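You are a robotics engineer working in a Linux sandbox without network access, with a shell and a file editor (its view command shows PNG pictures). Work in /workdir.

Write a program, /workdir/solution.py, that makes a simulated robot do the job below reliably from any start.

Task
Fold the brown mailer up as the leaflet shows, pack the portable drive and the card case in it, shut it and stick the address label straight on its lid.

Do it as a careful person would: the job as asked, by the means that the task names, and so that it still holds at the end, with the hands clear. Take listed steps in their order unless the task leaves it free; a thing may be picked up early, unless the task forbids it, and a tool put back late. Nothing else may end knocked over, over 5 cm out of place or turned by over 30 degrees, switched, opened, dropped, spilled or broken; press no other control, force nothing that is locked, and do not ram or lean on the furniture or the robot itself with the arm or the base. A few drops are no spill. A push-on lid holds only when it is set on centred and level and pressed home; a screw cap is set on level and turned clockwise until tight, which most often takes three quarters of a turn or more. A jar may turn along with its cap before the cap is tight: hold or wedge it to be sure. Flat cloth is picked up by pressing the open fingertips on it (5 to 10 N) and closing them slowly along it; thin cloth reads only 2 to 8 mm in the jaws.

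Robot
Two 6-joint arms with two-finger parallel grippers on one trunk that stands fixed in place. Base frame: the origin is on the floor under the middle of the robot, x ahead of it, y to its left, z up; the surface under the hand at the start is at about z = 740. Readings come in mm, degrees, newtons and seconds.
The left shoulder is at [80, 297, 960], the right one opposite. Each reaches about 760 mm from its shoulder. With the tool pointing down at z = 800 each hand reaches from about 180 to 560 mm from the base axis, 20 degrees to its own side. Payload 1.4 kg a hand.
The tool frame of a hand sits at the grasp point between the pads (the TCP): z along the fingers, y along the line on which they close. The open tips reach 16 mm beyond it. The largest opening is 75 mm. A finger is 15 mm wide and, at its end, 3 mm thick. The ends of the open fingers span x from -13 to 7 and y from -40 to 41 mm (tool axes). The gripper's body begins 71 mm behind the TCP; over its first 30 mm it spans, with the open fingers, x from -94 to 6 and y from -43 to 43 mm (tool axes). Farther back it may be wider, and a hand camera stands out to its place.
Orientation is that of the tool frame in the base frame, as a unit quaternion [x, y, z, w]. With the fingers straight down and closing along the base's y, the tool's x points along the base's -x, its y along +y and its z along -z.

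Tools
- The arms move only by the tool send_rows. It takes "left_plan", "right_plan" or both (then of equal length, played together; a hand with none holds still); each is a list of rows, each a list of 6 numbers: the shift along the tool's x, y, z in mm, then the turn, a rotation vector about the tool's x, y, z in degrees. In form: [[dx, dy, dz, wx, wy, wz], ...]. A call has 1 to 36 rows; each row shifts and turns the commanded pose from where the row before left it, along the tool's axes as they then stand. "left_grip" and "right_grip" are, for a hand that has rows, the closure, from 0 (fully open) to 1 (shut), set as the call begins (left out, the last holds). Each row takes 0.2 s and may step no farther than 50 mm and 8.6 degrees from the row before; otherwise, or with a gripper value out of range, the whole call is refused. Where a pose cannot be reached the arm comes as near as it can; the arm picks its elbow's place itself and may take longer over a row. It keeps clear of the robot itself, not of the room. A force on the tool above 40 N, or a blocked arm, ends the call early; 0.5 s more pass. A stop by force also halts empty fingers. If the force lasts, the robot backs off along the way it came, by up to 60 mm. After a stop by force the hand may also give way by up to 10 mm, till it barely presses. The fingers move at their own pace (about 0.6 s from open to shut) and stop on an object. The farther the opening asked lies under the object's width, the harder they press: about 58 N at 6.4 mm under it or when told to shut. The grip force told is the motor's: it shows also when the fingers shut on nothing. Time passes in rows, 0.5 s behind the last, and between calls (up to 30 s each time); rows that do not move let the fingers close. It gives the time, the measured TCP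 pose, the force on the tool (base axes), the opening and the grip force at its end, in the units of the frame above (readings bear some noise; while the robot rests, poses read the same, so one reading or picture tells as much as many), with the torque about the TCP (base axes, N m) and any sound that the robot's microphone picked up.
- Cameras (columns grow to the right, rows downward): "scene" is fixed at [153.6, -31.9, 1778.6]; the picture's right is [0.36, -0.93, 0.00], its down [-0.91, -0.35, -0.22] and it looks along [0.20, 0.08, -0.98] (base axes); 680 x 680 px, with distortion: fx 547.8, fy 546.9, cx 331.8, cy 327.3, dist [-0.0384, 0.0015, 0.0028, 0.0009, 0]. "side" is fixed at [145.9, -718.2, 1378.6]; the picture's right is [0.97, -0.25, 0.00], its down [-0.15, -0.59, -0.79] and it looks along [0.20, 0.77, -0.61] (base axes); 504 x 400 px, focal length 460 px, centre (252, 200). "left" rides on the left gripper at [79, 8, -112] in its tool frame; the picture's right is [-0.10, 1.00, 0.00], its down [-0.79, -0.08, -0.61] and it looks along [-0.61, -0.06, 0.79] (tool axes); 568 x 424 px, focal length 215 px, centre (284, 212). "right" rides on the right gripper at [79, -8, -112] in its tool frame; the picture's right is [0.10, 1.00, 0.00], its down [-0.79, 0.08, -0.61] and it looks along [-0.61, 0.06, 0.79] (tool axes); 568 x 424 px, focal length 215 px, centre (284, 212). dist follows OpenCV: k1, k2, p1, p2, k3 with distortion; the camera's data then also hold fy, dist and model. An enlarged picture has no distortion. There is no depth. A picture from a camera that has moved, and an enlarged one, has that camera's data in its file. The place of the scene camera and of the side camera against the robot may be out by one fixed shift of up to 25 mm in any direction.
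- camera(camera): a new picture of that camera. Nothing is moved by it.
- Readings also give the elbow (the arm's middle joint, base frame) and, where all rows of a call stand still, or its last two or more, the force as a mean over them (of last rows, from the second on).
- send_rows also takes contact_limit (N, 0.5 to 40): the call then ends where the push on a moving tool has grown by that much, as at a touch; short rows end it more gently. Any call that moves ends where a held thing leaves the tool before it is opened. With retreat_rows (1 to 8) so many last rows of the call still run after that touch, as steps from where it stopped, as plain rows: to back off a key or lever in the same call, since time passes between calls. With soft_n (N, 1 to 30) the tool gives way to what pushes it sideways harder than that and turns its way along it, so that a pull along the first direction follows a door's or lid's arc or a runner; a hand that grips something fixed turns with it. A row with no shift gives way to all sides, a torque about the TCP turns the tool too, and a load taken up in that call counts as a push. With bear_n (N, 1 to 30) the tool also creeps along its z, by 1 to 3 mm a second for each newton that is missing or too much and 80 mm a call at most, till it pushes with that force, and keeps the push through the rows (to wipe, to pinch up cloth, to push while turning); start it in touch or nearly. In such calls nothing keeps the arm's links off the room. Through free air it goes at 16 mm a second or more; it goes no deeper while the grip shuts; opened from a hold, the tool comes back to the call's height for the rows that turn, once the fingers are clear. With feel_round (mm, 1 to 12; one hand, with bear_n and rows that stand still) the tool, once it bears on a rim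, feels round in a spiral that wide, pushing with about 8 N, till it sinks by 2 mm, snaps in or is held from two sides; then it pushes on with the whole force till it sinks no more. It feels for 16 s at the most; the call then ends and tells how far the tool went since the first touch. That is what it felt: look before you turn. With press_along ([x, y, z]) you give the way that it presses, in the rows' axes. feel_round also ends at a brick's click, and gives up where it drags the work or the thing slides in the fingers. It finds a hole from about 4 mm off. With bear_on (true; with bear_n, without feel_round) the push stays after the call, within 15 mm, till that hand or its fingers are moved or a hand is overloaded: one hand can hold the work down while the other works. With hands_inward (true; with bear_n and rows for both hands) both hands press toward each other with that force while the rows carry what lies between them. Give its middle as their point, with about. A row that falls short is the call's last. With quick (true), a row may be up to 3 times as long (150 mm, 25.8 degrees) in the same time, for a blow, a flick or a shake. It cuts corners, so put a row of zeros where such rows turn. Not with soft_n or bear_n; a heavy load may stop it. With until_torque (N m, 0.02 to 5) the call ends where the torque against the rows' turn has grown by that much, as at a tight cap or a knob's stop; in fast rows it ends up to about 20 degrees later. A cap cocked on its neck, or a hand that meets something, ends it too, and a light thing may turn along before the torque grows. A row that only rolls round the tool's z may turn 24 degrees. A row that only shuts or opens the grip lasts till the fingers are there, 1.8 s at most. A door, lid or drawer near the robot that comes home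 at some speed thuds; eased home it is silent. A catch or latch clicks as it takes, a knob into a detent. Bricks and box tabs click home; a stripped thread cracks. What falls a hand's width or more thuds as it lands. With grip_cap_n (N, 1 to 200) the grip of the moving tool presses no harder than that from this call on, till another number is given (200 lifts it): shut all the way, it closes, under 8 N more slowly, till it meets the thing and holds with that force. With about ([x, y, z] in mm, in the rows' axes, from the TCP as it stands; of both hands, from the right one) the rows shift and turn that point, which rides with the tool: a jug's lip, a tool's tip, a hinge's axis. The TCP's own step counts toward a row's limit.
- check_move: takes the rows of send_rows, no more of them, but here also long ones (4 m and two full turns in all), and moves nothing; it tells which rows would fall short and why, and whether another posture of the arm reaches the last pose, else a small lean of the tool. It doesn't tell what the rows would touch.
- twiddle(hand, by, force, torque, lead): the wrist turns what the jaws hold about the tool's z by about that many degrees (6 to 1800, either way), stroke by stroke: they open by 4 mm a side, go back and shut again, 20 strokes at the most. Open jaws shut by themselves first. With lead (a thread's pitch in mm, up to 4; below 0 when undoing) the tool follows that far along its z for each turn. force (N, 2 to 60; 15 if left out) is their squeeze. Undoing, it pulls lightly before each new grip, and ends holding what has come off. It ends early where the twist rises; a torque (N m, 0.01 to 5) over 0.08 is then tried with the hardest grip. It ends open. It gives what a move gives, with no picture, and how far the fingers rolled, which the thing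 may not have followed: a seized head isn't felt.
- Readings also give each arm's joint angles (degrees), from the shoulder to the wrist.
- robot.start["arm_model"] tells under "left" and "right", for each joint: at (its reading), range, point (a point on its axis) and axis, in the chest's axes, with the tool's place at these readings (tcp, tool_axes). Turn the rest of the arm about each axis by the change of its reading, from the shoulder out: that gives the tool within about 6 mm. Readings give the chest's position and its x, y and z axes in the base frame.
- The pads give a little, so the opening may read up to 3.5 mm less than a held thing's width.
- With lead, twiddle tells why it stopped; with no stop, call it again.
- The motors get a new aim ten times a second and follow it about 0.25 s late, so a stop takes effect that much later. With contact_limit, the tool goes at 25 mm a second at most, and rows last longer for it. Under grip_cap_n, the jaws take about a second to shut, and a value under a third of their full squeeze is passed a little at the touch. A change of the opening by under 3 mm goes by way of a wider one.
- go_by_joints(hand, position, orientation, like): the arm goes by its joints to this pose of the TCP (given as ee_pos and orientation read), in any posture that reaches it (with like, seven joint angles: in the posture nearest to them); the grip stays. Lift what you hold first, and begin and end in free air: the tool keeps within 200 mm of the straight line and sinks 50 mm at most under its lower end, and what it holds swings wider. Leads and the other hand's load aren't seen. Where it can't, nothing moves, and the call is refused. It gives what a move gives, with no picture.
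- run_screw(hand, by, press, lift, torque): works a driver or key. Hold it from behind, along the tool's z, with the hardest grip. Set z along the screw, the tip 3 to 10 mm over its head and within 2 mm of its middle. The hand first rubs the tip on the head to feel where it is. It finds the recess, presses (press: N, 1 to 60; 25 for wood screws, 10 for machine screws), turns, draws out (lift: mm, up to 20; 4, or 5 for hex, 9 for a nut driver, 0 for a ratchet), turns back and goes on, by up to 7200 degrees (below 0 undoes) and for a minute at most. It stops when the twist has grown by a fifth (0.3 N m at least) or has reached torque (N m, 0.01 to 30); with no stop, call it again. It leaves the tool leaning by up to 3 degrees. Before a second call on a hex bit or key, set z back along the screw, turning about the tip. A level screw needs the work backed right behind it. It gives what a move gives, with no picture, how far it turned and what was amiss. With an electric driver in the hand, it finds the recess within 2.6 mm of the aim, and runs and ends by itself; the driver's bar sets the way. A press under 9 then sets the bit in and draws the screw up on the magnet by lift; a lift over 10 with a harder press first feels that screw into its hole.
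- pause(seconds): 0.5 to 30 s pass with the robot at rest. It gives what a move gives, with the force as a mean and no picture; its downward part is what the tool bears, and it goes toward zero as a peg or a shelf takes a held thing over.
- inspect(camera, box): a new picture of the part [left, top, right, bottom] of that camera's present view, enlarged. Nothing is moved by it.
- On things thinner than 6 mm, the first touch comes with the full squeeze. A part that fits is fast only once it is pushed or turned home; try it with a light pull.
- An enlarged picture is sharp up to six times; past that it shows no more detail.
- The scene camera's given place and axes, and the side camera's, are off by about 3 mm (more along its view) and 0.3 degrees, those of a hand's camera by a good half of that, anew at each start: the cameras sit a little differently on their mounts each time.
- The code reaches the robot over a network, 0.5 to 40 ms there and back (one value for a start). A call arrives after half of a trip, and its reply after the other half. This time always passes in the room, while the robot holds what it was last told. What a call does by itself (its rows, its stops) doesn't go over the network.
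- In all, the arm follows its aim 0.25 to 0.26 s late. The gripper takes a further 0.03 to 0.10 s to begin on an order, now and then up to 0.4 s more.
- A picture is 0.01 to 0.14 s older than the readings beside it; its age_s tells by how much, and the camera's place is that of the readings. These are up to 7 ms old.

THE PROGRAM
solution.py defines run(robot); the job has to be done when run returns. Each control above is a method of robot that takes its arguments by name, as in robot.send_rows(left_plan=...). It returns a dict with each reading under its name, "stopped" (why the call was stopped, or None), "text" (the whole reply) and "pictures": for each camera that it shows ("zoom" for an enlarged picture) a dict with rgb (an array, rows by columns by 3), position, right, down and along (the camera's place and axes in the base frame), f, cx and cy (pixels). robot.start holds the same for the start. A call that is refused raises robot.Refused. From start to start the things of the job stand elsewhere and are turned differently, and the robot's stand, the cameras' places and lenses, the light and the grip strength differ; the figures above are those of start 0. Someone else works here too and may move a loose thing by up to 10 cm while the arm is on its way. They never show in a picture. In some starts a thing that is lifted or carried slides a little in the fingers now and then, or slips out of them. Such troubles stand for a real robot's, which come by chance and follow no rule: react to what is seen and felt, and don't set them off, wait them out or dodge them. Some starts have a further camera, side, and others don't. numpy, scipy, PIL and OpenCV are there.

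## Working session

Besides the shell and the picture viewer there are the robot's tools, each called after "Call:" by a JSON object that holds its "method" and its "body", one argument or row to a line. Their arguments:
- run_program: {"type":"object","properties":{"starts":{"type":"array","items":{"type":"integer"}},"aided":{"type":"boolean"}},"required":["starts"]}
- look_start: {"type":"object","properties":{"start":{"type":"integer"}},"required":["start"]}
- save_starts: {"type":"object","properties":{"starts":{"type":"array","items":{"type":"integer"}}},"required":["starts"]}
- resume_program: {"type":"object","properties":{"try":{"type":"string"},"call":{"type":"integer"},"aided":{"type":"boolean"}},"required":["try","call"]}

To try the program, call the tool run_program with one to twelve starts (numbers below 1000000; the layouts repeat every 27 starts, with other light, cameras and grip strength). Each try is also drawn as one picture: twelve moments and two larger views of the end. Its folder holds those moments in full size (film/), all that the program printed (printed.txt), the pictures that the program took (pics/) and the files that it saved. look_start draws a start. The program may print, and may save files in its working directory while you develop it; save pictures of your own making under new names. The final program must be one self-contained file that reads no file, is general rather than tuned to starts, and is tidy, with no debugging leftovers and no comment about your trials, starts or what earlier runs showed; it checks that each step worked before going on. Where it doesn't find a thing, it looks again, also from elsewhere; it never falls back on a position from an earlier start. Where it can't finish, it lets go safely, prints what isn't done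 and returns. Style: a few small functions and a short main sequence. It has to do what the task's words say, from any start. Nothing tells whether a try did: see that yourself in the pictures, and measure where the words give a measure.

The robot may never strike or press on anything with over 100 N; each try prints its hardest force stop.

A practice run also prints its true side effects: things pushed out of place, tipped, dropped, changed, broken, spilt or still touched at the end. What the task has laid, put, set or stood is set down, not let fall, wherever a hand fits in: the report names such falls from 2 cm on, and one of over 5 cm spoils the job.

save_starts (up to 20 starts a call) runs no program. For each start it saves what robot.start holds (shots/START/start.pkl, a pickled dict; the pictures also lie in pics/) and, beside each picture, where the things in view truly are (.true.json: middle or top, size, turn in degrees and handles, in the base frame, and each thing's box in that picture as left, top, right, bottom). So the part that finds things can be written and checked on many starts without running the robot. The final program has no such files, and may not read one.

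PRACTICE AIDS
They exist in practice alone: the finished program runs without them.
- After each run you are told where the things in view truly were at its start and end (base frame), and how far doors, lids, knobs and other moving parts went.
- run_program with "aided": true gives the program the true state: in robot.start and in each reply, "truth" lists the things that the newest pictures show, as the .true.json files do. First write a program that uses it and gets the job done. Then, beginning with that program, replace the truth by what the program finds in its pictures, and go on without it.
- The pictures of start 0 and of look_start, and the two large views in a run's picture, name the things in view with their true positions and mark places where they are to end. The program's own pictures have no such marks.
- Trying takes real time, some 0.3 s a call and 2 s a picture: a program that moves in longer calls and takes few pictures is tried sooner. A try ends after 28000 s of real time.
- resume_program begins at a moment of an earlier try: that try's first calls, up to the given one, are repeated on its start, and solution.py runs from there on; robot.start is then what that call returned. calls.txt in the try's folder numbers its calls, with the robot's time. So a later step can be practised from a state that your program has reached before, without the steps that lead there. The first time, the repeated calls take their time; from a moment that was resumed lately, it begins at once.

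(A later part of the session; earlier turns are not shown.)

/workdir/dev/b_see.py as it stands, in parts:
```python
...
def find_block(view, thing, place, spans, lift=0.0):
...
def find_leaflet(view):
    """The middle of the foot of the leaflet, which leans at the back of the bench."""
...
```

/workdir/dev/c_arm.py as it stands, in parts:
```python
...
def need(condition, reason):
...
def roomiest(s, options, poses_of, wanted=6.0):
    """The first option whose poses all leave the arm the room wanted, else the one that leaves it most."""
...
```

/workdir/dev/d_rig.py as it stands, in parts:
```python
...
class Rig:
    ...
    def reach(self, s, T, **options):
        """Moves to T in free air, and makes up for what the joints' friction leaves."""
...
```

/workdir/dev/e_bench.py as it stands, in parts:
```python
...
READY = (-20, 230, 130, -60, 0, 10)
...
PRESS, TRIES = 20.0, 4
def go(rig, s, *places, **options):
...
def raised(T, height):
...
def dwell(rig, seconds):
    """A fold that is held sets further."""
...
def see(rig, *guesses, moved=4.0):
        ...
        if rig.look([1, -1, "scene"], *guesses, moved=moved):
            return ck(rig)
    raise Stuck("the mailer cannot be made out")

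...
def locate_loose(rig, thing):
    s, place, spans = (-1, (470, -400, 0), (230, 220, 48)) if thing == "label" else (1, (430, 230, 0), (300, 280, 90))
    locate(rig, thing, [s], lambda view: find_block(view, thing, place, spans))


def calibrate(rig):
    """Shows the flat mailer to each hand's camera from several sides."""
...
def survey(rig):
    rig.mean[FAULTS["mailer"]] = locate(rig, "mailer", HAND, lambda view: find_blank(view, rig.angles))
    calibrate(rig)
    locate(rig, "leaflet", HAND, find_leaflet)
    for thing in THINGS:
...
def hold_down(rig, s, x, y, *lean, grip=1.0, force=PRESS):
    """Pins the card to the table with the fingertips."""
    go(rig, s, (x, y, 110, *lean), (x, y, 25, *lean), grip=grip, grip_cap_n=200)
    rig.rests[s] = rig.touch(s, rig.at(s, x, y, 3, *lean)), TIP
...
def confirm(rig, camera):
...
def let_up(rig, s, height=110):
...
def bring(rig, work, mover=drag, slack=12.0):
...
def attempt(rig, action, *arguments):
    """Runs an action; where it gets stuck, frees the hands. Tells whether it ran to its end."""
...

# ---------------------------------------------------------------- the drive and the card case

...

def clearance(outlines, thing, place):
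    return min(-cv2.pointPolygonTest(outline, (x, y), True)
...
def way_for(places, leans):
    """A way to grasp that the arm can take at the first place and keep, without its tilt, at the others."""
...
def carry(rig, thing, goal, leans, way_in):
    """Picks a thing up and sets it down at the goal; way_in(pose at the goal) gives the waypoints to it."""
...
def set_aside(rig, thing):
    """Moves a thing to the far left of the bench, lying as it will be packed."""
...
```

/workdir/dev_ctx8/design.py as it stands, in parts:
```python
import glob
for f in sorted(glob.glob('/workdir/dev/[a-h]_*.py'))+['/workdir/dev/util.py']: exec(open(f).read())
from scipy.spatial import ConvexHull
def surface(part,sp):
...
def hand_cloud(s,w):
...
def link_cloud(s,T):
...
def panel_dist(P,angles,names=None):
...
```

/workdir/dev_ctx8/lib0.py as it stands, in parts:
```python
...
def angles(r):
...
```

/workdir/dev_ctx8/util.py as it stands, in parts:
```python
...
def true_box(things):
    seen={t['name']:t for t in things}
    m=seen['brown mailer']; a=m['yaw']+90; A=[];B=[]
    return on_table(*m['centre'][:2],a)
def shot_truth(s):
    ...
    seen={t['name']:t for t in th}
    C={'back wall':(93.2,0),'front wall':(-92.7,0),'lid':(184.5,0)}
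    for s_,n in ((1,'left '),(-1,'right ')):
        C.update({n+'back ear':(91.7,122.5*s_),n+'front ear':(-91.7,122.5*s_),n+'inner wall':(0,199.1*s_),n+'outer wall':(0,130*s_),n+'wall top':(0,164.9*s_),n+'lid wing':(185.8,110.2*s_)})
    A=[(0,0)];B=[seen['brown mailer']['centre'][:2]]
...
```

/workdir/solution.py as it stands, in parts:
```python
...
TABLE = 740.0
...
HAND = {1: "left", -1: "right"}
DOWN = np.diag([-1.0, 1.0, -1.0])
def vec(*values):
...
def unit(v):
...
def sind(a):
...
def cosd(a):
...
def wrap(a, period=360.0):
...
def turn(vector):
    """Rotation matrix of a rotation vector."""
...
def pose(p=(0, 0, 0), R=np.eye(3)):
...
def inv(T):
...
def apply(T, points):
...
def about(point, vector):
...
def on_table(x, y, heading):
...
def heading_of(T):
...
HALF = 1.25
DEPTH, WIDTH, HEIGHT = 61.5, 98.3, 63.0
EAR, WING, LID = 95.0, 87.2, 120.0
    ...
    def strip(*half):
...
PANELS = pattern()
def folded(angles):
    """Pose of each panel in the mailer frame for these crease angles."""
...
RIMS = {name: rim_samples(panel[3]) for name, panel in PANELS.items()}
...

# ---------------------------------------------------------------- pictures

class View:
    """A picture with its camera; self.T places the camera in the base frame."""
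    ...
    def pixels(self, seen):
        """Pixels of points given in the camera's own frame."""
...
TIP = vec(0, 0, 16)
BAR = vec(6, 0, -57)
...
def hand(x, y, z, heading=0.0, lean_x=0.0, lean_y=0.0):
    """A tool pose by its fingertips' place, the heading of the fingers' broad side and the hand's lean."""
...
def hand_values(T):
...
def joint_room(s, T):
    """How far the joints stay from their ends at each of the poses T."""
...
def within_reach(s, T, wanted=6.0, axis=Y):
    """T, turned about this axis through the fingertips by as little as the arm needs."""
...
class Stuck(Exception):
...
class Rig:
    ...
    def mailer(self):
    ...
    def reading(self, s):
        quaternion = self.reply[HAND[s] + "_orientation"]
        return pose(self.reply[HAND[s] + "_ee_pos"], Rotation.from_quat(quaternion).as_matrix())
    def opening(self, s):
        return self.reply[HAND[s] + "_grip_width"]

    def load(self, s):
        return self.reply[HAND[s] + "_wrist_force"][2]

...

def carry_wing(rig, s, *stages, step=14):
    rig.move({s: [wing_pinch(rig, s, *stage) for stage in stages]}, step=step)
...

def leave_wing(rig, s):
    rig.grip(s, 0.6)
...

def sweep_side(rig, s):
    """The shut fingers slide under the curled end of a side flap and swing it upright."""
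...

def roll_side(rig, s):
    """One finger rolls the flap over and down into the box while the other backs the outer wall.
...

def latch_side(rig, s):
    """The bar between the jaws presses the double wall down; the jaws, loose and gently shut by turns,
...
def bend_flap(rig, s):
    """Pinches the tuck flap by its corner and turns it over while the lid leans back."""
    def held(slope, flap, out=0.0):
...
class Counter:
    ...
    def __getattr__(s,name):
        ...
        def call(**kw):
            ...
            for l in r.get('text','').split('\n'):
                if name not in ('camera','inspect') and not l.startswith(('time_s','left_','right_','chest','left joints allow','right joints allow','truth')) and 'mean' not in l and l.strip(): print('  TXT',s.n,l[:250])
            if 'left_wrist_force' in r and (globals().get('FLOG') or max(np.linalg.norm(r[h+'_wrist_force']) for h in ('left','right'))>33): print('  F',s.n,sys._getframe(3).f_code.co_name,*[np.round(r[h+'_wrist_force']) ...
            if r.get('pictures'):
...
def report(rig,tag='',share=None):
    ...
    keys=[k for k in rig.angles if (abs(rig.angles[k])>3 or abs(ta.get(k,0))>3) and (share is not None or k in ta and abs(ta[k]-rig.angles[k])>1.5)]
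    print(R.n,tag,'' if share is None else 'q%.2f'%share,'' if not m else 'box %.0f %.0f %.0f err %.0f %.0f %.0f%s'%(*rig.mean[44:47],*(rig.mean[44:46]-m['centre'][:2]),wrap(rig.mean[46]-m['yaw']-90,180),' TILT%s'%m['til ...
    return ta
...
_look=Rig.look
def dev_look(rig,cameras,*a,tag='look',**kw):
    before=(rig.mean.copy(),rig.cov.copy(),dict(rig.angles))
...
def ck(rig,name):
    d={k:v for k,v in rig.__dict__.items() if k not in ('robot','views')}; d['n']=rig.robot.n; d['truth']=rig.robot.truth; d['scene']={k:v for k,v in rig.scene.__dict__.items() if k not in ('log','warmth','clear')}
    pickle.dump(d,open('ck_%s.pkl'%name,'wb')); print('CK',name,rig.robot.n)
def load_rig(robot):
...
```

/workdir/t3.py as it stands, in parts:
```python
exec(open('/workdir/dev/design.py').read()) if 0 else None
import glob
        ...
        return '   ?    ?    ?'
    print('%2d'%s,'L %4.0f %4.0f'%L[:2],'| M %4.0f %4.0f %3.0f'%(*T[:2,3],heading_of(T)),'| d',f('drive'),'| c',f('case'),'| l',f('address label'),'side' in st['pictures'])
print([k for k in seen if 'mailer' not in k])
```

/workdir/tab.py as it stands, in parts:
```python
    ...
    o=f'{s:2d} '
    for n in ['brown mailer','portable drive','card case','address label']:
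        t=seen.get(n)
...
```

```bash
cd /workdir; sed -i 's/            return ck(rig)/            return/' dev/e_bench.py
cat > dev/f_fold.py <<'E'


# ---------------------------------------------------------------- folding the walls

def fold(rig, name, least, action, *outcomes):
    """Repeats an action on a crease till it is seen to rest at this angle at least. The outcomes are the likely angles."""
    for _ in range(TRIES):
        if rig.angles[name] >= least:
            return
        attempt(rig, action)
        see(rig, *outcomes, {name: rig.angles[name]}, moved=8)
    need(rig.angles[name] >= least - 6, f"a crease of the mailer ({name}) springs back")


def scoop(rig, s, x, crease, edge, lean_x, push):
    """Bends a flat flap up: one pad slides along the table to its edge, pushes on it and takes it along."""
    length = edge - crease

    def pad(angle, out=0.0, up=0.0):
        place = (x, crease + length * cosd(angle) + out, length * sind(angle) + up)
        return rig.at(s, *place, 0, lean_x, 14) @ pose((0, -15 * s, 0))

    rig.move({s: [pad(0, 6, 100), pad(0, 6, 20)]}, grip=0.6)
    level = (rig.touch(s, pad(0, 6, 2)) - pad(0, 6))[2, 3]
    counter = {-s: [rig.bearing(-s, PRESS, push / 2)]}
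    rig.move({s: [rig.pushing(s, pad(0, 0, level), (0, -push, -6))], **counter}, step=8)
    rig.move({s: [rig.pushing(s, pad(0, 0, level + 4), (0, -push, 0))]}, step=1.5)
    rig.move({s: [rig.pushing(s, pad(a, 0, level), (0, -push, 2 - a / 12)) for a in (10, 20, 30, 40, 50)]}, step=3.5)
    rig.move({s: [pad(50), pad(40, 20), pad(40, 30, 50)], -s: [rig.bearing(-s, PRESS)]}, step=15)


def lift_wing(rig):
    """Bends the lid's left wing up, which is the handle for raising the front and the back wall."""
    bring(rig, "flat")
    hold_down(rig, -1, 180, 20, -40, -28, 20)
    scoop(rig, 1, 195, WING, 141, -25, 10)
    let_up(rig, -1)


def on_wing(rig, tipped, back, wing, swivel):
    """The pose that holds the left wing at these angles; the pads swivel on it, so that the arm can follow."""
    T = about(vec(-DEPTH, 0, HALF), -Y * tipped) @ folded({"back": back, ("wing", 1): wing})["wing", 1]
    T = rig.mailer @ T @ beside_card(1, (197, 117, HALF), swivel)
    return within_reach(1, T, T[:3, 1], 3)


def beside_card(s, point, swivel):
    """A tool pose in a flat panel's frame: the pads parallel to the card, the fingers coming in from side s."""
    return pose(point, turn(Z * swivel * s) @ turn(-X * 90 * s) @ DOWN)


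def wing_stage(back, most=38):
    """How the wing is held while the back wall stands at this angle."""
    backs = (0, 15, 30, 45, 60, 75, 90, 105, 120, 135, 150, 160)
    wing = np.interp(back, backs, (38, 34, 32, 28, 22, 12, 0, -10, -15, -22, -30, -30))
    return 0, back, min(wing, most), np.interp(back, backs, (22, 15, 8, -2, -15, -27, -37, -38, -38, -38, -40, -34))


def carry_wing(rig, stages, step=14):
    rig.move({1: [on_wing(rig, *stage) for stage in stages]}, step=step)


def pinch_wing(rig):
    """Comes at the wing's edge with open jaws and shuts them. Returns the back wall's angle."""
    back, wing = rig.angles["back"] + rig.angles["lid"] / 2, rig.angles["wing", 1]
    if back < 20:
        T = on_wing(rig, *wing_stage(0)) @ pose((0, -7, 0))
        slope = max(wing - 20, 0)
        beside = pose(rig.mailer[:3, :3] @ vec(0, cosd(slope), sind(slope)) * 50) @ T
    else:
        T = on_wing(rig, 0, back, wing, wing_stage(back)[3])
        beside = T @ pose((0, 0, -55))
    rig.move({1: [raised(beside, 60 * (back < 20)), beside]}, grip=0.6 if back < 20 else 0.45)
    rig.move({1: [T]}, step=10); tr(rig, 1, 'at wing')
    rig.grip(1, 1, force=15); say(rig, 1, 'pinched')
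    return back


def leave_wing(rig):
    rig.move({1: [rig.aimed(1) @ pose((0, -7, 0))]}, step=2, grip=0.6)
    rig.move({1: [rig.aimed(1) @ pose((0, 0, -60))]}, step=20)


def tip_front(rig):
    """Starts the front wall's crease: the wall is pinned, and the rest of the blank is tipped up by the wing."""
    fold(rig, ("wing", 1), 14, lift_wing, {("wing", 1): 20})
    bring(rig, "flat")
    hold_down(rig, -1, -95, 30, -90, 0, 15, force=16)
    pinch_wing(rig)
    carry_wing(rig, ((10, 0, 36, 20), (30, 0, 33, 10), (62, 0, 30, -10))); tr(rig, -1, 'tipped')
    carry_wing(rig, ((45, 0, 32, 4), (28, 0, 35, 16)), step=20)
    let_up(rig, -1, 80)
    carry_wing(rig, ((14, 0, 36, 16), (0, 3, 38, 16)), step=20)
    leave_wing(rig)


def lift_back(rig):
    """Starts the back wall's crease, with the floor pinned."""
    fold(rig, ("wing", 1), 14 * (rig.angles["back"] < 20) - 90 * (rig.angles["back"] >= 20), lift_wing, {("wing", 1): 20})
    hold_down(rig, -1, -10, 80, -120, -20, 40, force=16)
    start = pinch_wing(rig)
    carry_wing(rig, [wing_stage(back) for back in np.linspace(start, 105, 8)[1:]]); tr(rig, -1, 'up')
    carry_wing(rig, [wing_stage(back, 10) for back in (85, 65, 50)], step=20)
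    leave_wing(rig)
    let_up(rig, -1)


def pin_side(rig, s):
    hold_down(rig, s, 0, 208, -90, 0, 21, grip=0)


def set_back(rig):
    """Takes the back wall over as far as it goes and holds it there."""
    bring(rig, "walls")
    pin_side(rig, -1)
    start = pinch_wing(rig)
    carry_wing(rig, [wing_stage(back, 10) for back in np.linspace(start, 160, 9)[1:]]); tr(rig, -1, 'over')
    dwell(rig, 30)
    carry_wing(rig, [wing_stage(back, 10) for back in (150, 135, 120, 105, 95)], step=20)
    leave_wing(rig)
    let_up(rig, -1)


def set_front(rig):
    """Pushes the front wall over as far as it goes and holds it there."""
    def finger(angle, force):
        lean = np.clip(angle - 100, -25, -12)
        face = max(lean + 98, angle)
        outward = vec(-sind(angle), 0, -cosd(angle))
        tip = vec(-DEPTH - 62 * cosd(angle), -75, 62 * sind(angle) + HALF) + 13 * vec(cosd(face), 0, -sind(face))
        return rig.pushing(1, rig.at(1, *(tip + 3.5 * outward), -90, lean, 33), -force * outward - 2 * Z * (force > 4))

    bring(rig, "walls")
    pin_side(rig, -1)
    go(rig, 1, (-110, 60, 130, -80, -15, 25), (-140, -75, 90, -90, -20, 33), (-135, -75, 13, -90, -25, 33), grip=1)
    way = ((25, 0), (45, 4), (60, 5), (75, 5), (90, 5), (110, 6), (130, 7), (148, 10))
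    rig.move({1: [finger(*stage) for stage in way]}, step=8); tr(rig, -1, 'over')
    dwell(rig, 30)
    rig.move({1: [finger(*stage) for stage in ((130, 4), (110, 2), (85, 0))]}, step=12)
    go(rig, 1, (-90, -75, 55, -90, -20, 33), (-90, 0, 130, -90, -15, 20))
    let_up(rig, -1)


def raise_walls(rig):
    fold(rig, "front", 17, tip_front, {"front": 25, ("wing", 1): 20, "back": 0})
    fold(rig, "back", 38, lift_back, {"back": 48, "lid": 2, ("wing", 1): 5})
    fold(rig, "back", 82, set_back, {"back": 86, "lid": 3, ("wing", 1): -10})
    fold(rig, "front", 82, set_front, {"front": 87})


def turn_ear(rig, s, name, most=135):
    """Pushes an ear in beyond square and holds it there. The fingertip sinks all the while, which keeps the wall up."""
    way = 1 if name == "back ear" else -1

    def finger(angle, height):
        T = folded({**rig.angles, (name, s): angle})[name, s]
        late = np.clip((angle - 90) / 45, 0, 1)
        lean = vec(48, -42, 33) + late * vec(7, -5, -11) if way > 0 else vec(-90, -12, 46) + late * vec(0, 6, 0)
        tip = apply(T, (way * (DEPTH + height), s * (EAR + 46), -3)) * (1, s, 1)
        return rig.pushing(s, rig.at(s, *tip, *lean), T[:3, 2] * (1, s, 1) * 1.5 * (angle > 10))

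    bring(rig, "walls" if s > 0 else "right side")
    pin_side(rig, -s)
    outward = pose(rig.mailer[:3, 1] * 45 * s)
    start = min(rig.angles[name, s] - 22, 50)
    T = finger(start, 30)
    rig.move({s: [raised(outward @ T, 90), raised(outward @ T, 15), T]}, grip=1)
    stages = np.linspace(start, most, 8)[1:]
    rig.move({s: [finger(angle, np.interp(angle, (60, most), (30, 17))) for angle in stages]}, step=8); tr(rig, -s, 'over')
    dwell(rig, 25)
    rig.move({s: [finger(110, 15), finger(85, 14), finger(60, 14), raised(outward @ finger(60, 14), 100)]}, step=15)
    let_up(rig, -s)


def turn_ears(rig, sides=(1, -1)):
    for s, wall in product(sides, ("back", "front")):
        ear = wall + " ear"
        fold(rig, (ear, s), 77, lambda rig: turn_ear(rig, s, ear), {(ear, s): 82, wall: rig.angles[wall]})


SWEEP = ((208, 22, -15, 50), (200, 45, -18, 50), (184, 72, -25, 45), (153, 98, -35, 38), (116, 111, -44, 30))
ROLL = ((88, 58, 28, 7), (90, 50, 20, 6), (92, 41, 10, 4), (95, 32, 0, 2))


def curl_side(rig, s):
    bring(rig, "walls" if s > 0 else "right side")
    hold_down(rig, -s, -5, 48, 0, -30, 5)
    scoop(rig, s, 0, 165, 228.3, -20, 13)
    let_up(rig, -s)


def sweep_side(rig, s):
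    """The shut fingers slide under the curled end of a side flap and swing it upright."""
    go(rig, s, (10, 245, 70, 0, -15, 50), (10, 245, 25, 0, -15, 50), grip=1, grip_cap_n=200)
    level = apply(rig.touch(s, rig.at(s, 10, 245, 4, 0, -15, 50)), TIP)[2] - TABLE
    go(rig, s, (10, 245, level + 3, 0, -15, 50), (10, 213, level + 3, 0, -15, 50), step=8)
    for i, (y, z, back, out) in enumerate(SWEEP):
        go(rig, s, (10 + 5 * i, y, z, 0, back, out), step=12)


def roll_side(rig, s):
    """One finger rolls the flap over and down into the box while the other backs the outer wall.
    It presses near the creases, so that both of them bend."""
    def jaws(y, z, lean, force):
        return rig.pushing(s, rig.at(s, 30, y, z, 0, -46, lean), -force * Z)

    rig.move({s: [jaws(104, 96, 30, 0), jaws(84, 79, 30, 1), jaws(87, 68, 30, 4)]}, step=7, grip=1 - 54 / 75)
    rig.grip(s, 1 - 28 / 75); tr(rig, s, 'narrowed')
    let_up(rig, -s)
    go(rig, -s, READY)
    for stage in ROLL:
        rig.move({s: [jaws(*stage)]}, step=4); say(rig, s, str(stage))
        need(rig.load(s) < 20, "an inner wall jams on the ears")


def latch_side(rig, s):
    """The bar between the jaws presses the double wall down; the jaws, loose and gently shut by turns,
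    guide its tabs into the floor."""
    clicks = rig.clicks
    rig.rests[s] = rig.at(s, 30, 95, 20, 0, -48, -3), BAR
    rig.grip(s, 1 - 13 / 75)
    for again in range(5):
        rig.move({s: [raised(rig.rests[s][0], 5)]}, step=4)
        if again:
            rig.grip(s, 1, force=7)
        for force in range(12, 45, 5):
            rig.move({s: [rig.bearing(s, force)]}, step=4)
            if rig.load(s) > 25 or rig.clicks > clicks:
                break
        dwell(rig, 3); tr(rig, -s, 'held %d' % force)
        rig.grip(s, 1 - 13 / 75)
        dwell(rig, 6)
        if rig.clicks > clicks:
            break
    rig.move({s: [rig.bearing(s, 0)]}, step=10)
    rig.grip(s, 0.6)
    let_up(rig, s)
    need(rig.clicks > clicks, "an inner wall's tabs do not click home")


def close_side(rig, s):
    turn_ears(rig, [s])
    fold(rig, ("inner", s), 10, lambda rig: curl_side(rig, s), {("top", s): 5, ("inner", s): 17})
    hold_down(rig, -s, -5, 48, 0, -30, 5)
    sweep_side(rig, s); tr(rig, s, 'swept')
    roll_side(rig, s)
    latch_side(rig, s)


def close_sides(rig):
    for s in (-1, 1):
        closed = {(name, s): 90 for name in ("outer", "top", "inner", "front ear", "back ear")}
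        sprung = {("outer", s): 42, ("top", s): 30, ("inner", s): 30}
        fold(rig, ("outer", s), 82, lambda rig: close_side(rig, s), closed, sprung)
E
cat > dev/g_lid.py <<'E'


# ---------------------------------------------------------------- packing

def inside_box(rig, thing):
    """Looks into the box. Tells whether the thing lies in its place there."""
    slot = rig.mailer @ pose((*SLOTS[thing], 0))
    for lean in (-15, -28):
        go(rig, 1, (-25, SLOTS[thing][1], 105, 0, lean, 0), grip=0)
        share, place = find_block(rig.view(1), thing, (*slot[:2, 3], heading_of(slot)), (30, 50, 24), 2.5); say(rig, thing, 'in box', share, place)
        if share > 0.45:
            return True
    return False


def put_in(rig, thing):
    goal = rig.mailer @ pose((*SLOTS[thing], 0))

    def way_in(end):
        shifts = ((-44, 230 - SLOTS[thing][1], 35), (-35, 175 - SLOTS[thing][1], 85), (-15, 0, 85), (-8, 0, 55), (0, 0, 22))
        return [pose(rig.mailer[:3, :3] @ shift) @ end for shift in shifts]

    go(rig, 1, (-40, 230, 130, 0, -28, 0))
    if not way_for([rig.places[thing]], PACKING_LEANS):
        set_aside(rig, thing)
    carry(rig, thing, (*goal[:2, 3], heading_of(goal)), PACKING_LEANS, way_in)


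def pack(rig):
    bring(rig, "lid")
    for thing in SLOTS:
        for _ in range(TRIES):
            attempt(rig, put_in, thing)
            if inside_box(rig, thing):
                break
            see(rig)
            locate_loose(rig, thing)
        else:
            raise Stuck(f"the {thing} cannot be put in")
    see(rig)


# ---------------------------------------------------------------- the lid

LID_END = 244.6


def lid_slope(rig):
    return 180 - rig.angles["back"] - rig.angles["lid"]


def pin_load(rig, s):
    """Holds the box down by what is packed in it."""
    go(rig, s, (-50, 120, 130, -30, -25, 15), (-15, 32, 110, 0, -34, 14), (-15, 32, 45, 0, -34, 14), grip=1, grip_cap_n=200)
    rig.rests[s] = rig.touch(s, rig.at(s, -15, 32, 22, 0, -34, 14), lowest=-25), TIP
    rig.move({s: [rig.bearing(s, 16)]}, step=12)
    confirm(rig, -s)


def leave_load(rig, s):
    let_up(rig, s)
    go(rig, s, (-50, 120, 130, -30, -25, 15))


def bend_flap(rig):
    """Pinches the tuck flap by its corner and turns it over while the lid leans back."""
    def held(slope, flap, out=0.0):
        T = folded({**rig.angles, "lid": 180 - rig.angles["back"] - slope, "flap": flap})["flap"]
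        return rig.mailer @ T @ beside_card(1, (LID_END + 38, 62, HALF), -48) @ pose((0, 0, -out))

    bring(rig, "lid")
    pin_load(rig, -1)
    slope, flap = lid_slope(rig), rig.angles["flap"]
    rig.move({1: [rig.at(1, 40, 190, 235, -90, 0, 35), held(slope, flap, 50)]}, grip=0.5)
    rig.move({1: [held(slope, flap)]}, step=12)
    rig.grip(1, 1, force=45); say(rig, 1, 'pinched')
    rig.move({1: [held(*stage) for stage in ((102, max(25, flap)), (112, 55), (120, 85), (124, 116))]}, step=10); tr(rig, -1, 'bent')
    rig.move({1: [held(*stage) for stage in ((110, 85), (97, 64), (84, 56), (90, 56))]}, step=15)
    rig.grip(1, 0.6)
    rig.move({1: [held(90, 56, 70), rig.at(1, 20, 230, 230, -80, 0, 30)]}, step=20)
    go(rig, 1, READY)
    leave_load(rig, -1)


def crimp_wing(rig, s):
    """One finger pushes a wing round its crease, with a wide swing since the lid gives way;
    then the jaws squeeze the fold till it has set beyond square."""
    def jaws(ahead, beyond, opening=52.0, force=0.0):
        lid = rig.mailer @ folded(rig.angles)["lid"]
        tip = vec(182, (WING + beyond) * s, HALF + ahead - opening / 2)
        push = force * unit(vec(0, -ahead * s, max(beyond, 0) + 1e-3))
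        T = within_reach(s, lid @ beside_card(s, tip, -28) @ pose(-TIP), Z, 12)
        return rig.pushing(s, T, (inv(rig.mailer) @ lid)[:3, :3] @ push * (1, s, 1))

    bring(rig, "lid")
    pin_load(rig, -s)
    rig.move({s: [jaws(-18, 78), jaws(-20, 40)]}, grip=1 - 52 / 75, grip_cap_n=200)
    swing = ((22, 38, 1.5), (43, 30, 2.5), (48, 15, 3.5), (43, -4, 4))
    rig.move({s: [jaws(ahead, beyond, force=force) for ahead, beyond, force in swing]}, step=8)
    rig.move({s: [jaws(35, -17, 40, 4)]}, step=3, grip=1 - 40 / 75)
    for opening in (29, 18, 8):
        rig.move({s: [jaws(opening - 4, -24, opening)]}, step=3, grip=1 - opening / 75)
    dwell(rig, 20); tr(rig, s, 'squeezed')
    rig.move({s: [jaws(35, -15, 42), jaws(35, 15, 42), jaws(35, 15, 42) @ pose((0, 0, -60))]}, step=8, grip=1 - 42 / 75)
    go(rig, s, READY)
    leave_load(rig, -s)


def fold_lid(rig):
    fold(rig, "flap", 48, bend_flap, {"flap": 57, "lid": 0, "back": rig.angles["back"]})
    for s in HAND:
        fold(rig, ("wing", s), 88, lambda rig: crimp_wing(rig, s), {("wing", s): 97, "lid": 0, "back": rig.angles["back"]})


def back_stop(rig, s):
    """Plants the fingertips on the table behind the box."""
    go(rig, s, (105, 150, 80, 0, 0, 35), (100, 28, 30, 0, 8, 39), (75, 28, 20, 0, 8, 39), grip=1, step=25)
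    rig.rests[s] = rig.touch(s, rig.at(s, 73, 28, 3, 0, 8, 39)), TIP
    rig.move({s: [rig.bearing(s, 15)]}, step=12)
    confirm(rig, -s)


def on_lid(rig, slope, flap, below):
    """The left hand's aim at which one fingertip holds the tuck flap at this angle, so far below its crease,
    and the other one lies on the lid."""
    poses = folded({**rig.angles, "lid": 180 - rig.angles["back"] - slope, "flap": flap})
    tilt = min(slope - np.degrees(np.arcsin((below * sind(flap) + HALF) / 46)), 10)
    tip = apply(poses["flap"], (LID_END + below, -22, 0)) + 4.5 * Z
    T = about(tip, Y * tilt) @ hand(tip[0] + 23, tip[1], tip[2], -90, 0, 38 + 0.25 * slope)
    spring = (flap - rig.angles["flap"]) / 6 * np.clip((below - 16) / 14, 0, 1)
    return rig.pushing(1, rig.mailer @ T, spring * poses["flap"][:3, 2] + 1.5 * poses["lid"][:3, 2])


def dab(rig, places, force):
    """Presses straight down on the shut lid with the left hand's fingertips, at one place after another."""
    def finger(x, y):
        return rig.at(1, x, y, HEIGHT + 3, 0, -20, 28)

    rig.move({1: [raised(finger(*places[0]), 60), raised(finger(*places[0]), 25)]}, grip=1, grip_cap_n=200)
    level = (rig.touch(1, finger(*places[0]), start=15) - finger(*places[0]))[2, 3]
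    for i, place in enumerate(places):
        T = raised(finger(*place), level)
        way = [raised(rig.rests[1][0], 7), raised(T, 7)] if i else []
        rig.rests[1] = T, TIP
        rig.move({1: way + [rig.bearing(1, force)]}, step=6, wait=2)


def tuck_lid(rig):
    """Brings the lid down while a fingertip curls its flap in behind the front wall."""
    bring(rig, "lid")
    back_stop(rig, -1)
    rest = rig.angles["flap"]
    T = on_lid(rig, lid_slope(rig), rest, 30)
    go(rig, 1, (30, 200, 225, -90, 0, 50), grip=1 - 46 / 75)
    rig.move({1: [raised(T, 25), T]}, step=15)
    way = ((75, rest + 4, 30), (58, rest + 8, 30), (47, rest + 13, 30), (41, 88, 30), (36, 104, 30), (29, 106, 30),
           (22, 106, 30), (14, 100, 28), (8, 88, 16), (3, 86, 6), (-3, 86, -4))
    for stage in (stage for stage in way if stage[0] < lid_slope(rig)):
        rig.move({1: [on_lid(rig, *stage)]}, step=6); say(rig, 1, str(stage))
        need(rig.load(1) < 20 or stage[0] < 5, "the lid jams on the box")
    dwell(rig, 20); tr(rig, -1, 'shut')
    rig.move({1: [raised(rig.aimed(1), 60)]}, step=5)
    go(rig, 1, READY)
    let_up(rig, -1, 30)
    go(rig, -1, (105, 150, 80, 0, 0, 35))


def shut(rig):
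    closed = {"lid": 88, "back": 90, "flap": 90, ("wing", 1): 92, ("wing", -1): 92}
    fold(rig, "lid", 78, tuck_lid, closed, {"lid": 45, "back": 88, "flap": 60})
    dab(rig, [(-40, 0)], 9)
    dwell(rig, 10)
    let_up(rig, 1, 60)
    see(rig, closed)
    need(lid_slope(rig) < 6, "the lid does not stay down")


# ---------------------------------------------------------------- the label

LABEL_SPOT = pose((0, -20, HEIGHT + 3.5))


def push(rig, goal):
    """Pushes the shut box along by its front wall."""
    go(rig, 1, (-90, 0, 110, 0, -12, 0), (-88, 0, 46, 0, -22, 0), grip=0)
    rig.move({1: [rig.at(1, -74, 0, 46, 0, -24, 0), goal @ hand(-70, 0, 46, 0, -30, 0)]}, step=8); say(rig, 1, 'pushed')
    rig.move({1: [goal @ hand(-95, 0, 48, 0, -30, 0), goal @ hand(-90, 0, 120, 0, -15, 0)]}, step=15)
    rig.mean[FAULTS["mailer"]] = *goal[:2, 3], heading_of(goal)


def on_label(L, way, ahead=0.0, up=0.0):
    """The right hand, nearly level, on the near edge of a label that lies at L; or so far from there."""
    pitch, swivel = way
    return L @ pose((ahead - 29, 0, up), turn(Y * pitch) @ turn(Z * swivel) @ np.stack([Y, Z, X], 1)) @ pose(-TIP)


def label_pose(rig):
    return raised(on_table(*rig.places["label"]), THINGS["label"][0][3])


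def label_shows(rig, place, spans, lift=0.0, cameras=(-1, "scene")):
    """The best sighting of the label near a place, and how clear it is."""
    return max((find_block(rig.view(camera, vec(*place[:2], TABLE + 70), 150), "label", place, spans, lift)
                for camera in cameras), key=lambda found: found[0])


def take_label(rig):
    """Pinches the edge that stands out from the feeder and peels the label off. Returns the way it is held."""
    PEEL = ((-10, 6), (-25, 30), (-35, 75))
    L = label_pose(rig)
    way = roomiest(-1, [(pitch, swivel) for pitch in (28, 35, 42) for swivel in (20, 10, 0, 30, -10, -20)],
                   lambda way: [on_label(L, way, *step) for step in ((-40, 3), (0, 0), *PEEL)]
                   + [on_label(rig.mailer @ LABEL_SPOT, way, *step) for step in ((14, 55), (1, 5), (-46, 25))])
    rig.move({-1: [within_reach(-1, L @ hand(-70, 0, 80, 0, -15, 0))]}, grip=0)
    share, place = label_shows(rig, rig.places["label"], (110, 110, 24), cameras=[-1]); say(rig, 'label', -1, share, place)
    need(share > 0.5, "the label is not where it was seen")
    rig.places["label"] = place
    L = label_pose(rig)
    rig.move({-1: [on_label(L, way, -40, 60)]}, grip=0.6)
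    rig.reach(-1, on_label(L, way, -40, 3))
    rig.reach(-1, on_label(L, way), step=8); tr(rig, -1, 'round label')
    rig.grip(-1, 1, force=20)
    rig.move({-1: [on_label(L, way, *step) for step in PEEL]}, step=5); tr(rig, -1, 'peeled')
    return way


def lay_label(rig, way):
    """Lets the label's far edge down on the lid and rolls the rest after it. The other hand pins it
    while the jaws slide off, and then presses it on strip by strip."""
    L = rig.mailer @ LABEL_SPOT
    rig.move({-1: [on_label(L, way, 0, 100)]}, step=20, carrying=True)
    rig.reach(-1, on_label(L, way, 14, 55), step=20, carrying=True); tr(rig, 1, 'hover')
    offset = rig.aimed(-1) @ inv(on_label(L, way, 14, 55))
    rig.move({-1: [offset @ on_label(L, way, *step) for step in ((13, 42), (9, 32), (5, 21), (2, 11), (1, 5))]}, step=4); say(rig, -1, 'laid')
    dab(rig, [(25, -20)], 9); tr(rig, 1, 'pinned')
    rig.move({-1: [offset @ on_label(L, way, 3, 7)]}, step=4, grip=1 - 6 / 75, wait=3)
    rig.move({-1: [offset @ on_label(L, way, *step) for step in ((-7, 8), (-16, 9), (-26, 11), (-46, 25))]}, step=3); tr(rig, 1, 'out')
    rig.move({-1: [on_label(L, way, -50, 70), rig.at(-1, *READY)]})
    let_up(rig, 1, 20)
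    dab(rig, [(x, -20) for x in (28, 39, 17, 6, -6, -17, -28, -39)], 9)
    let_up(rig, 1, 60)


def stick_label(rig):
    bring(rig, "label", push, 25)
    lay_label(rig, take_label(rig))
    see(rig)
    spot = rig.mailer @ LABEL_SPOT
    share, place = label_shows(rig, (*spot[:2, 3], heading_of(spot)), (30, 30, 24), -9); say(rig, 'label', 'on lid', share, place - (*spot[:2, 3], heading_of(spot)))
    need(share > 0.5 and abs(place[2] - heading_of(spot)) < 8, "the label does not lie straight on the lid")
E
cat > dev/h_main.py <<'E'


# ---------------------------------------------------------------- the job

JOB = (("finding the things", survey), ("making room", clear_bench), ("raising the front and back walls", raise_walls),
       ("turning the ears in", turn_ears), ("closing the side walls", close_sides), ("packing", pack),
       ("folding the lid's flap and wings", fold_lid), ("shutting the lid", shut), ("sticking the label on", stick_label))


def run(robot):
    rig = Rig(robot)
    for i, (_, step) in enumerate(JOB):
        if not attempt(rig, step):
            print("Not done:", ", ".join(what for what, _ in JOB[i:]))
            return
E
cat > dev/z_dev.py <<'E'


# ================================================================ development harness
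import sys, pickle, os, glob, time, traceback, builtins
np.set_printoptions(precision=1, suppress=True, linewidth=200)
LOGF=open('log.txt','w',buffering=1); T0=time.time()
def log(*a): builtins.print(*a,file=LOGF)
def print(*a): log('>>',*a); builtins.print(*a)
SHORT={'front wall':'front','back wall':'back','lid':'lid','tuck flap':'flap'}
for _s,_n in ((1,'left '),(-1,'right ')):
    SHORT.update({_n+'front ear':('front ear',_s),_n+'back ear':('back ear',_s),_n+'lid wing':('wing',_s),_n+'outer wall':('outer',_s),_n+'wall top':('top',_s),_n+'inner wall':('inner',_s)})
def nm(k): return k if isinstance(k,str) else ''.join(w[0] for w in k[0].split())+('L' if k[1]>0 else 'R')
def caller():
    return '/'.join([f.name for f in traceback.extract_stack() if f.name in globals() and f.name not in ('run','attempt','fold','go','caller','log','say','tr','peek','report','dev_look','dev_see','see','confirm','dev_attempt','_attempt')][-2:])
class Counter:
    def __init__(s,robot,n=0): s.r=robot; s.n=n; s.start=robot.start; s.Refused=robot.Refused; s.truth={}; s.fresh={}
    def __getattr__(s,name):
        f=getattr(s.r,name)
        def call(**kw):
            r=f(**kw); s.n+=1
            for l in r.get('text','').split('\n'):
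                if name not in ('camera','inspect') and not l.startswith(('time_s','left_','right_','chest','left joints allow','right joints allow','truth')) and 'mean' not in l and l.strip(): log('  TXT',s.n,caller(),l[:200])
            if 'left_wrist_force' in r and max(np.linalg.norm(r[h+'_wrist_force']) for h in ('left','right'))>35: log('  F',s.n,caller(),*[np.round(r[h+'_wrist_force']).astype(int) for h in ('left','right')])
            if r.get('pictures'):
                for t in r.get('truth',[]): s.truth[t['name']]=t; s.fresh[t['name']]=t
            return r
        return call
def true_angles(d): return {SHORT[k[13:]]:t['now'] for k,t in d.items() if k[13:] in SHORT and 'now' in t}
def report(rig,tag='',share=None):
    R=rig.robot; ta=true_angles(R.fresh); m=R.fresh.get('brown mailer'); R.fresh={}; last=R.__dict__.setdefault('last',{})
    wrong=lambda k: share is not None and k in ta and abs(ta[k]-rig.angles[k])>3.5
    keys=[k for k in ta if wrong(k) or abs(ta[k]-last.get(k,0))>2.5]; last.update({k:ta[k] for k in keys})
    log(R.n,tag,'' if share is None else 'q%.2f'%share,'' if not m else 'box %.0f %.0f %.0f err %.0f %.0f %.0f%s'%(*rig.mean[44:47],*(rig.mean[44:46]-m['centre'][:2]),wrap(rig.mean[46]-m['yaw']-90,180),' TILT%s'%m['tilt'] if m['tilt']>0 else ''),' '.join(('%s=%.0f(seen %.0f)'%(nm(k),ta[k],rig.angles[k]) if wrong(k) else '%s=%.0f'%(nm(k),ta[k])) for k in keys),'' if ta or share is None else ' '.join('%s~%.0f'%(nm(k),a) for k,a in rig.angles.items() if abs(a)>3))
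def overlay(rig,v):
    im=v.rgb[...,::-1].astype(np.float32); im=np.clip(im*110/im.mean(),0,255).astype(np.uint8)
    poses=folded(rig.angles); T=inv(v.T)@rig.mailer
    for n,p in PANELS.items():
        P=apply(T@poses[n],p[3])
        if P[:,2].min()>10: cv2.polylines(im,[(np.clip(v.pixels(P),-5000,5000)*16).astype(np.int32)],True,(0,255,0),1,cv2.LINE_AA,4)
    cs,_=cv2.findContours((v.clear<.5).astype(np.uint8),cv2.RETR_LIST,cv2.CHAIN_APPROX_SIMPLE); cv2.drawContours(im,cs,-1,(0,0,255),1)
    return im
def state(rig):
    d={k:v for k,v in rig.__dict__.items() if k not in ('robot','views')}; d['n']=rig.robot.n; d['truth']=rig.robot.truth; d['job']=globals().get('JOBI',0)
    d['scene']={k:(v.shape if k=='rgb' else v) for k,v in rig.scene.__dict__.items() if k not in ('log','warmth','clear')}; d['reply']={k:v for k,v in rig.reply.items() if k!='pictures'}
    return d
_view=Rig.view
def dev_view(rig,*a,**k):
    v=_view(rig,*a,**k); v.n=rig.robot.n
    if not globals().get('MOCK'):
        im=v.rgb[...,::-1].astype(np.float32); cv2.imwrite('r%04d_%s.jpg'%(v.n,v.camera),np.clip(im*110/im.mean(),0,255).astype(np.uint8))
    return v
Rig.view=dev_view
_look=Rig.look
def dev_look(rig,cameras,*a,**kw):
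    before=pickle.dumps(state(rig)); ok=_look(rig,cameras,*a,**kw); ta=true_angles(rig.robot.fresh); m=rig.robot.fresh.get('brown mailer'); report(rig,'look '+caller(),rig.share)
    for v in rig.views: cv2.imwrite('o%04d_%s.jpg'%(v.n,v.camera),overlay(rig,v))
    if ta: pickle.dump(dict(before=before,a=a,kw=kw,ta=ta,m=m,caller=caller(),views=[{k:(cv2.imencode('.png',x)[1] if k=='rgb' else np.packbits(x>.5) if k=='clear' else x) for k,x in v.__dict__.items() if k not in ('log','warmth')} for v in rig.views]),open('look%04d.pkl'%rig.robot.n,'wb'))
    return ok
Rig.look=dev_look
_see=see
def see(rig,*a,**k):
    _see(rig,*a,**k); ck(rig)
def peek(rig,tag='',cams=('scene',)):
    if globals().get('MOCK'): return
    for c in cams: rig.view(c,apply(rig.mailer,(20,0,40)),300)
    report(rig,tag)
def say(rig,s,tag='',*more):
    if isinstance(s,str):
        t=[t for k,t in rig.robot.truth.items() if s in k and k.count(' ')<2]
        return log(rig.robot.n,s,tag,'%.2f'%more[0],np.array(more[1]),'true',t and (t[0]['centre'],t[0]['yaw']))
    if globals().get('MOCK'): return
    v=hand_values(inv(rig.mailer)@rig.where(s))*[1,s,1,s,1,s]; a=hand_values(inv(rig.mailer)@rig.aimed(s))*[1,s,1,s,1,s]; I=lambda x:' '.join('%.0f'%y for y in x)
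    log(rig.robot.n,tag,HAND[s][0],'at',I(v),'lag',I((a-v)[:3]),'F',I(rig.reply[HAND[s]+'_wrist_force']),'w',rig.opening(s))
def tr(rig,s,tag):
    if globals().get('MOCK') or not TRACE: return
    peek(rig,'  %s F%s w%s'%(tag,[int(rig.load(k)) for k in HAND],[rig.opening(k) for k in HAND]),[s])
def ck(rig,name=None):
    if not globals().get('MOCK'): pickle.dump(state(rig),open('ck_%s.pkl'%(name or rig.robot.n),'wb'))
def load_rig(robot):
    if not RESUME:
        rig=Rig(Counter(robot)); rig.robot.truth={t['name']:t for t in robot.start.get('truth',[])}; return rig
    global JOBI
    d=pickle.load(open(RESUME,'rb')); JOBI=d.pop('job'); rig=Rig.__new__(Rig); rig.robot=Counter(robot,d.pop('n')); rig.robot.truth=d.pop('truth'); rig.__dict__.update(d); rig.rests={k:(T,TIP if (p==TIP).all() else BAR) for k,(T,p) in rig.rests.items()}
    rig.scene=View.__new__(View); rig.scene.__dict__.update(d['scene']); rig.scene.rgb=np.zeros(rig.scene.rgb,np.uint8); return rig
JOBI=0
def run(robot):
    global JOBI
    rig=load_rig(robot)
    for JOBI in range(JOBI,min(len(JOB),UNTIL)):
        what,step=JOB[JOBI]; log('==',JOBI,what,rig.robot.n,'t=%.0f real %.0f cpu %.0f'%(rig.reply['time_s'],time.time()-T0,time.process_time())); ck(rig,'job%d'%JOBI)
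        if not attempt(rig,step): print('Not done:',what,'call',rig.robot.n); return
    JOBI+=1; ck(rig,'job%d'%JOBI); print('done: calls %d t=%.0f real %.0f cpu %.0f'%(rig.robot.n,rig.reply['time_s'],time.time()-T0,time.process_time()))
E
cat > build.py <<'E'
"""build.py [until=N] [trace=0] [from=RUN:START/CK] [exp=name]: development build; build.py final: the program alone"""
import sys,glob,pickle,re
core=''.join(open(f).read() for f in sorted(glob.glob('/workdir/dev/[a-h]_*.py')))
if sys.argv[1:]==['final']: open('/workdir/solution.py','w').write(re.sub(r'; (tr|ck|say|peek)\(.*','',core))
else:
    o=dict(a.split('=') for a in sys.argv[1:]); res=None
    if 'from' in o:
        r,c=o['from'].split('/'); r,st=(r.split(':')+[''])[:2]
        d=glob.glob('/workdir/runs/%03d_start%s'%(int(r),st or '*'))[0]; res=f'{d}/ck_{c}.pkl'; k=pickle.load(open(res,'rb')); print('resume',d.split('/')[-1],'call',k['n'],'job',k['job'])
    open('/workdir/solution.py','w').write(core+f'\nRESUME={res!r}\nUNTIL={o.get("until",99)}\nTRACE={o.get("trace",1)}\n'+open('/workdir/dev/z_dev.py').read()+(open(f'/workdir/dev/{o["exp"]}.py').read() if 'exp' in o else ''))
E
cat > dev/mock.py <<'E'
"""mock.py starts...: kinematic dry run of solution.py: catches python errors, joint limits and near misses"""
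import sys,pickle,numpy as np,os,copy
from scipy.spatial import cKDTree
src=open('/workdir/solution.py').read(); G={}; os.makedirs('/tmp/mock',exist_ok=True); os.chdir('/tmp/mock'); exec(compile(src,'solution.py','exec'),G); globals().update({k:v for k,v in G.items() if not k.startswith('__') and k!='print'})
exec(open('/workdir/dev/util.py').read())
d=open('/workdir/dev/design.py').read(); exec(d[d.index('from scipy.spatial import ConvexHull'):d.index('def clearance')]); NH={}
VERB=os.environ.get('V','')
def cloud(s,T,w):
    P=apply(T,hand_cloud(s,int(round(w/15))*15)[::4]); NH[s]=len(P)
    return np.vstack([P,link_cloud(s,T)[::3]])
def boxdist(P,T,lo,hi): Q=apply(inv(T),P); return np.linalg.norm(np.maximum(np.maximum(Q-hi,lo-Q),0),axis=1).min()
class Mock:
    class Refused(Exception): pass
    def __init__(m,START):
        m.start=pickle.load(open(f'/workdir/shots/{START}/start.pkl','rb')); m.B,seen=shot_truth(START); m.start['truth']=list(seen.values())
        m.places={k:vec(*seen[n]['centre'][:2],seen[n]['yaw']+o) for k,n,o in (('drive','portable drive',0),('card case','card case',0),('label','address label',90))}
        m.places['leaflet']=vec(*find_leaflet(View(m.start['pictures']['scene']))[1]); m.places['mailer']=vec(*m.B[:2,3],heading_of(m.B))
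        m.r=dict(m.start); m.r['text']=''; m.r.pop('pictures',None); m.t=0; m.near={}
        m.T={s:pose(m.r[h+'_ee_pos'],Rotation.from_quat(m.r[h+'_orientation']).as_matrix()) for s,h in HAND.items()}; m.n=0
    def out(m):
        for s,h in HAND.items(): m.r[h+'_ee_pos']=m.T[s][:3,3].tolist(); m.r[h+'_orientation']=Rotation.from_matrix(m.T[s][:3,:3]).as_quat().tolist()
        return dict(m.r)
    def send_rows(m,**k):
        n=max(len(v) for a,v in k.items() if a.endswith('plan')); assert n<=36; m.t+=n*.2+.5; m.n+=1; worst={}
        names=[f.name for f in traceback.extract_stack() if f.filename=='solution.py']
        for i in range(n):
            for s,h in HAND.items():
                if h+'_grip' in k: m.r[h+'_grip_width']=75*(1-k[h+'_grip'])
                if k.get('grip_cap_n')==30 and h=='left': m.r[h+'_grip_width']=THINGS[m.thing][0][1]
                if h+'_plan' in k:
                    r=np.array(k[h+'_plan'][i]); assert np.linalg.norm(r[:3])<=50 and np.linalg.norm(r[3:])<=8.6,r
                    m.T[s]=m.T[s]@pose(r[:3],turn(r[3:]))
            if i%2 and i<n-1: continue
            C={s:cloud(s,m.T[s],m.r[HAND[s]+'_grip_width']) for s in HAND}
            d={'hands':cKDTree(C[1]).query(C[-1],distance_upper_bound=30)[0].min()}
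            for s in HAND:
                if HAND[s]+'_plan' not in k: continue
                c=HAND[s][0]; P=C[s][:NH[s]]; d['slab'+c]=np.linalg.norm(np.maximum(np.c_[P[:,0]-150,abs(P[:,1])-400,P[:,2]-897],0),axis=1).min(); d['room'+c]=joint_room(s,[m.T[s]])[0]*4+4
                far=np.linalg.norm(P-m.T[s][:3,3],axis=1)>60; d['table'+c]=P[far,2].min()-740
                if 'take_label' not in names or i==0: d['feeder'+c]=boxdist(C[s],on_table(*m.places['label']),vec(-45+24*('take_label' in names),-60,0),vec(97,60,77))
                d['leaflet'+c]=boxdist(C[s],on_table(*m.places['leaflet'])@pose(R=turn(Y*14)),vec(0,-209,0),vec(5,209,315))
                if not {'carry','calibrate'}&set(names) and 'label' in m.rig.places:
                    for t in SLOTS:
                        if t in m.rig.places and np.linalg.norm(m.rig.places[t][:2]-m.rig.mailer[:2,3])>80 and t not in m.packed: z=vec(*THINGS[t][0][:2],0)/2; d[t+c]=boxdist(C[s],on_table(*m.rig.places[t]),-z,z+(0,0,18))+4
                if 'P' in VERB and not {'carry_wing','drag','push','leave_wing','roll_side','latch_side','sweep_side'}&set(names):
                    Q=apply(inv(m.rig.mailer),np.vstack([P[np.linalg.norm(P-m.T[s][:3,3],axis=1)>35],C[s][NH[s]:]])); kk,v=min(((a,v.min()) for a,v in panel_dist(Q,m.rig.angles).items()),key=lambda kv:kv[1]); d[nm(kk)+c]=v+4
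            for a,v in d.items(): worst[a]=min(worst.get(a,1e9),v)
        where='/'.join([n for n in names if n not in ('call','play','move','go','run','attempt','fold','<lambda>','reach','grip')][-2:])
        for a,v in worst.items():
            if v<(12 if VERB else 7): m.near[where,a]=min(m.near.get((where,a),99),v)
        return m.out()
    def camera(m,camera): m.n+=1; return {'pictures':{camera:m.start['pictures'].get(camera,m.start['pictures']['scene'])},'text':''}
    def inspect(m,camera,box): m.n+=1; return {'pictures':{'zoom':m.start['pictures']['scene']},'text':''}
    def pause(m,seconds): m.t+=seconds; return dict(m.out(),text='click')
def fake_look(rig,cameras,*guesses,**k):
    m.rig=rig; m.n+=len(cameras); m.pics+=len(cameras); rig.angles.update((guesses or [{}])[0]); rig.views=[]; return True
def fake_block(view,thing,place,spans,lift=0):
    m.thing=thing; m.pics+=1
    if lift==2.5: m.packed.add(thing)
    return 1.,(m.places[thing] if spans[0]>200 else vec(*place))
def init(rig,robot,_i=G['Rig'].__init__): _i(rig,robot); m.rig=rig
def wrapdrag(f):
    def drag(rig,goal):
        a=rig.mean[44:47].copy(); b=vec(*goal[:2,3],heading_of(goal)); m.drags.append(b.round().astype(int).tolist()); poses=folded(rig.angles); P=np.vstack([apply(poses[n],RIMS[n][0]) for n in PANELS])
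        for t in np.linspace(0,1,9):
            Q=apply(on_table(*(a+(b-a)*t)),P)
            for nme,v in (('feeder',boxdist(Q,on_table(*m.places['label']),vec(-21,-60,0),vec(97,60,77))),('leaflet',boxdist(Q,on_table(*m.places['leaflet'])@pose(R=turn(Y*14)),vec(0,-209,0),vec(5,209,315))),*[(t_,boxdist(Q,on_table(*rig.places[t_]),-vec(*THINGS[t_][0][:2],0)/2,vec(*THINGS[t_][0][:2],36)/2)) for t_ in SLOTS if t_ not in m.packed]):
                if v<7: m.near['blank',nme]=min(m.near.get(('blank',nme),99),v)
        return f(rig,goal)
    return drag
G['Rig'].__init__=init; G['Rig'].touch=lambda rig,s,T,*a,**k:(rig.move({s:[T]}),T)[1]; G['Rig'].look=fake_look; G['Rig'].view=lambda *a,**k:None; G['MOCK']=True
G['find_block']=fake_block; G['find_blank']=lambda *a:(1,m.places['mailer']); G['find_leaflet']=lambda *a:(1,m.places['leaflet'])
G['bring'].__defaults__=(wrapdrag(G['drag']),)+G['bring'].__defaults__[1:]
for START in map(int,sys.argv[1:]):
    m=Mock(START); m.pics=0; m.packed=set(); m.drags=[]; G['JOBI']=0; G['print']=lambda *a:print('  !!',*a) if not a[0].startswith('done') else None
    parks=[]; _say=G['say']; G['say']=lambda rig,s,tag='',*more: parks.append('%s %d,%d c%d'%(s[0],*more[1][:2],more[0])) if tag=='goal' else None
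    G['run'](m); print('start %d: %.0f s, %d calls, %d pics'%(START,m.t,m.n,m.pics),parks,m.drags)
    by={}
    for (w,a),v in m.near.items(): by.setdefault(w,[]).append('%s %.0f'%(a,v))
    if by: print('   ','; '.join('%s: %s'%(w,', '.join(v)) for w,v in by.items()))
E
python3 build.py; time V=P python3 dev/mock.py 10
```

```text
start 10: 1000 s, 530 calls, 153 pics ['c 570,278 c25', 'd 570,358 c23'] [[385, -25, 0], [408, -25, 0], [400, 57, 0], [408, -25, 0]]
    tip_front/pinch_wing: wLl 6; lift_back/hold_down: feRr 4; lift_back/pinch_wing: wLl 6; lift_back/let_up: feRr 11; pin_side/hold_down: iRr 3, iLl 3; set_back/pinch_wing: wLl 8; set_back/let_up: iRr 3; set_front/let_up: iRr 3; turn_ears/turn_ear: feLl 7, feRr 5; turn_ear/let_up: iRr 3, iLl 3; see/see: flapl 8; curl_side/hold_down: feLl 9, frontl 3, tRr 3, iRr 7; curl_side/scoop: frontl 3, feRr 3, frontr 3, tRr 3; curl_side/let_up: frontl 5, feLl 9, feRr 3, iRr 5, tRr 11; close_side/hold_down: feLl 9, frontl 3, tRr 3, iRr 7; bring/drag: hands 4; drag/let_up: hands 1; put_in/carry: floorl 10, tLl 6, iLl 10; bend_flap/pin_load: frontr 3; fold_lid/bend_flap: flapl 3, wLl 6; leave_load/let_up: frontr 3, frontl 4, wLl 3; crimp_wing/pin_load: frontr 3, wLl 5, frontl 3; fold_lid/crimp_wing: wLl 3, wRr 3, lidr 3, flapr 3; tuck_lid/back_stop: backr 12, tabler 10; shut/tuck_lid: flapl 3; tuck_lid/let_up: backr 10; stick_label/take_label: feederr 6; stick_label/lay_label: lidr 7
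real	0m5.730s
user	0m5.694s
sys	0m0.148s
```

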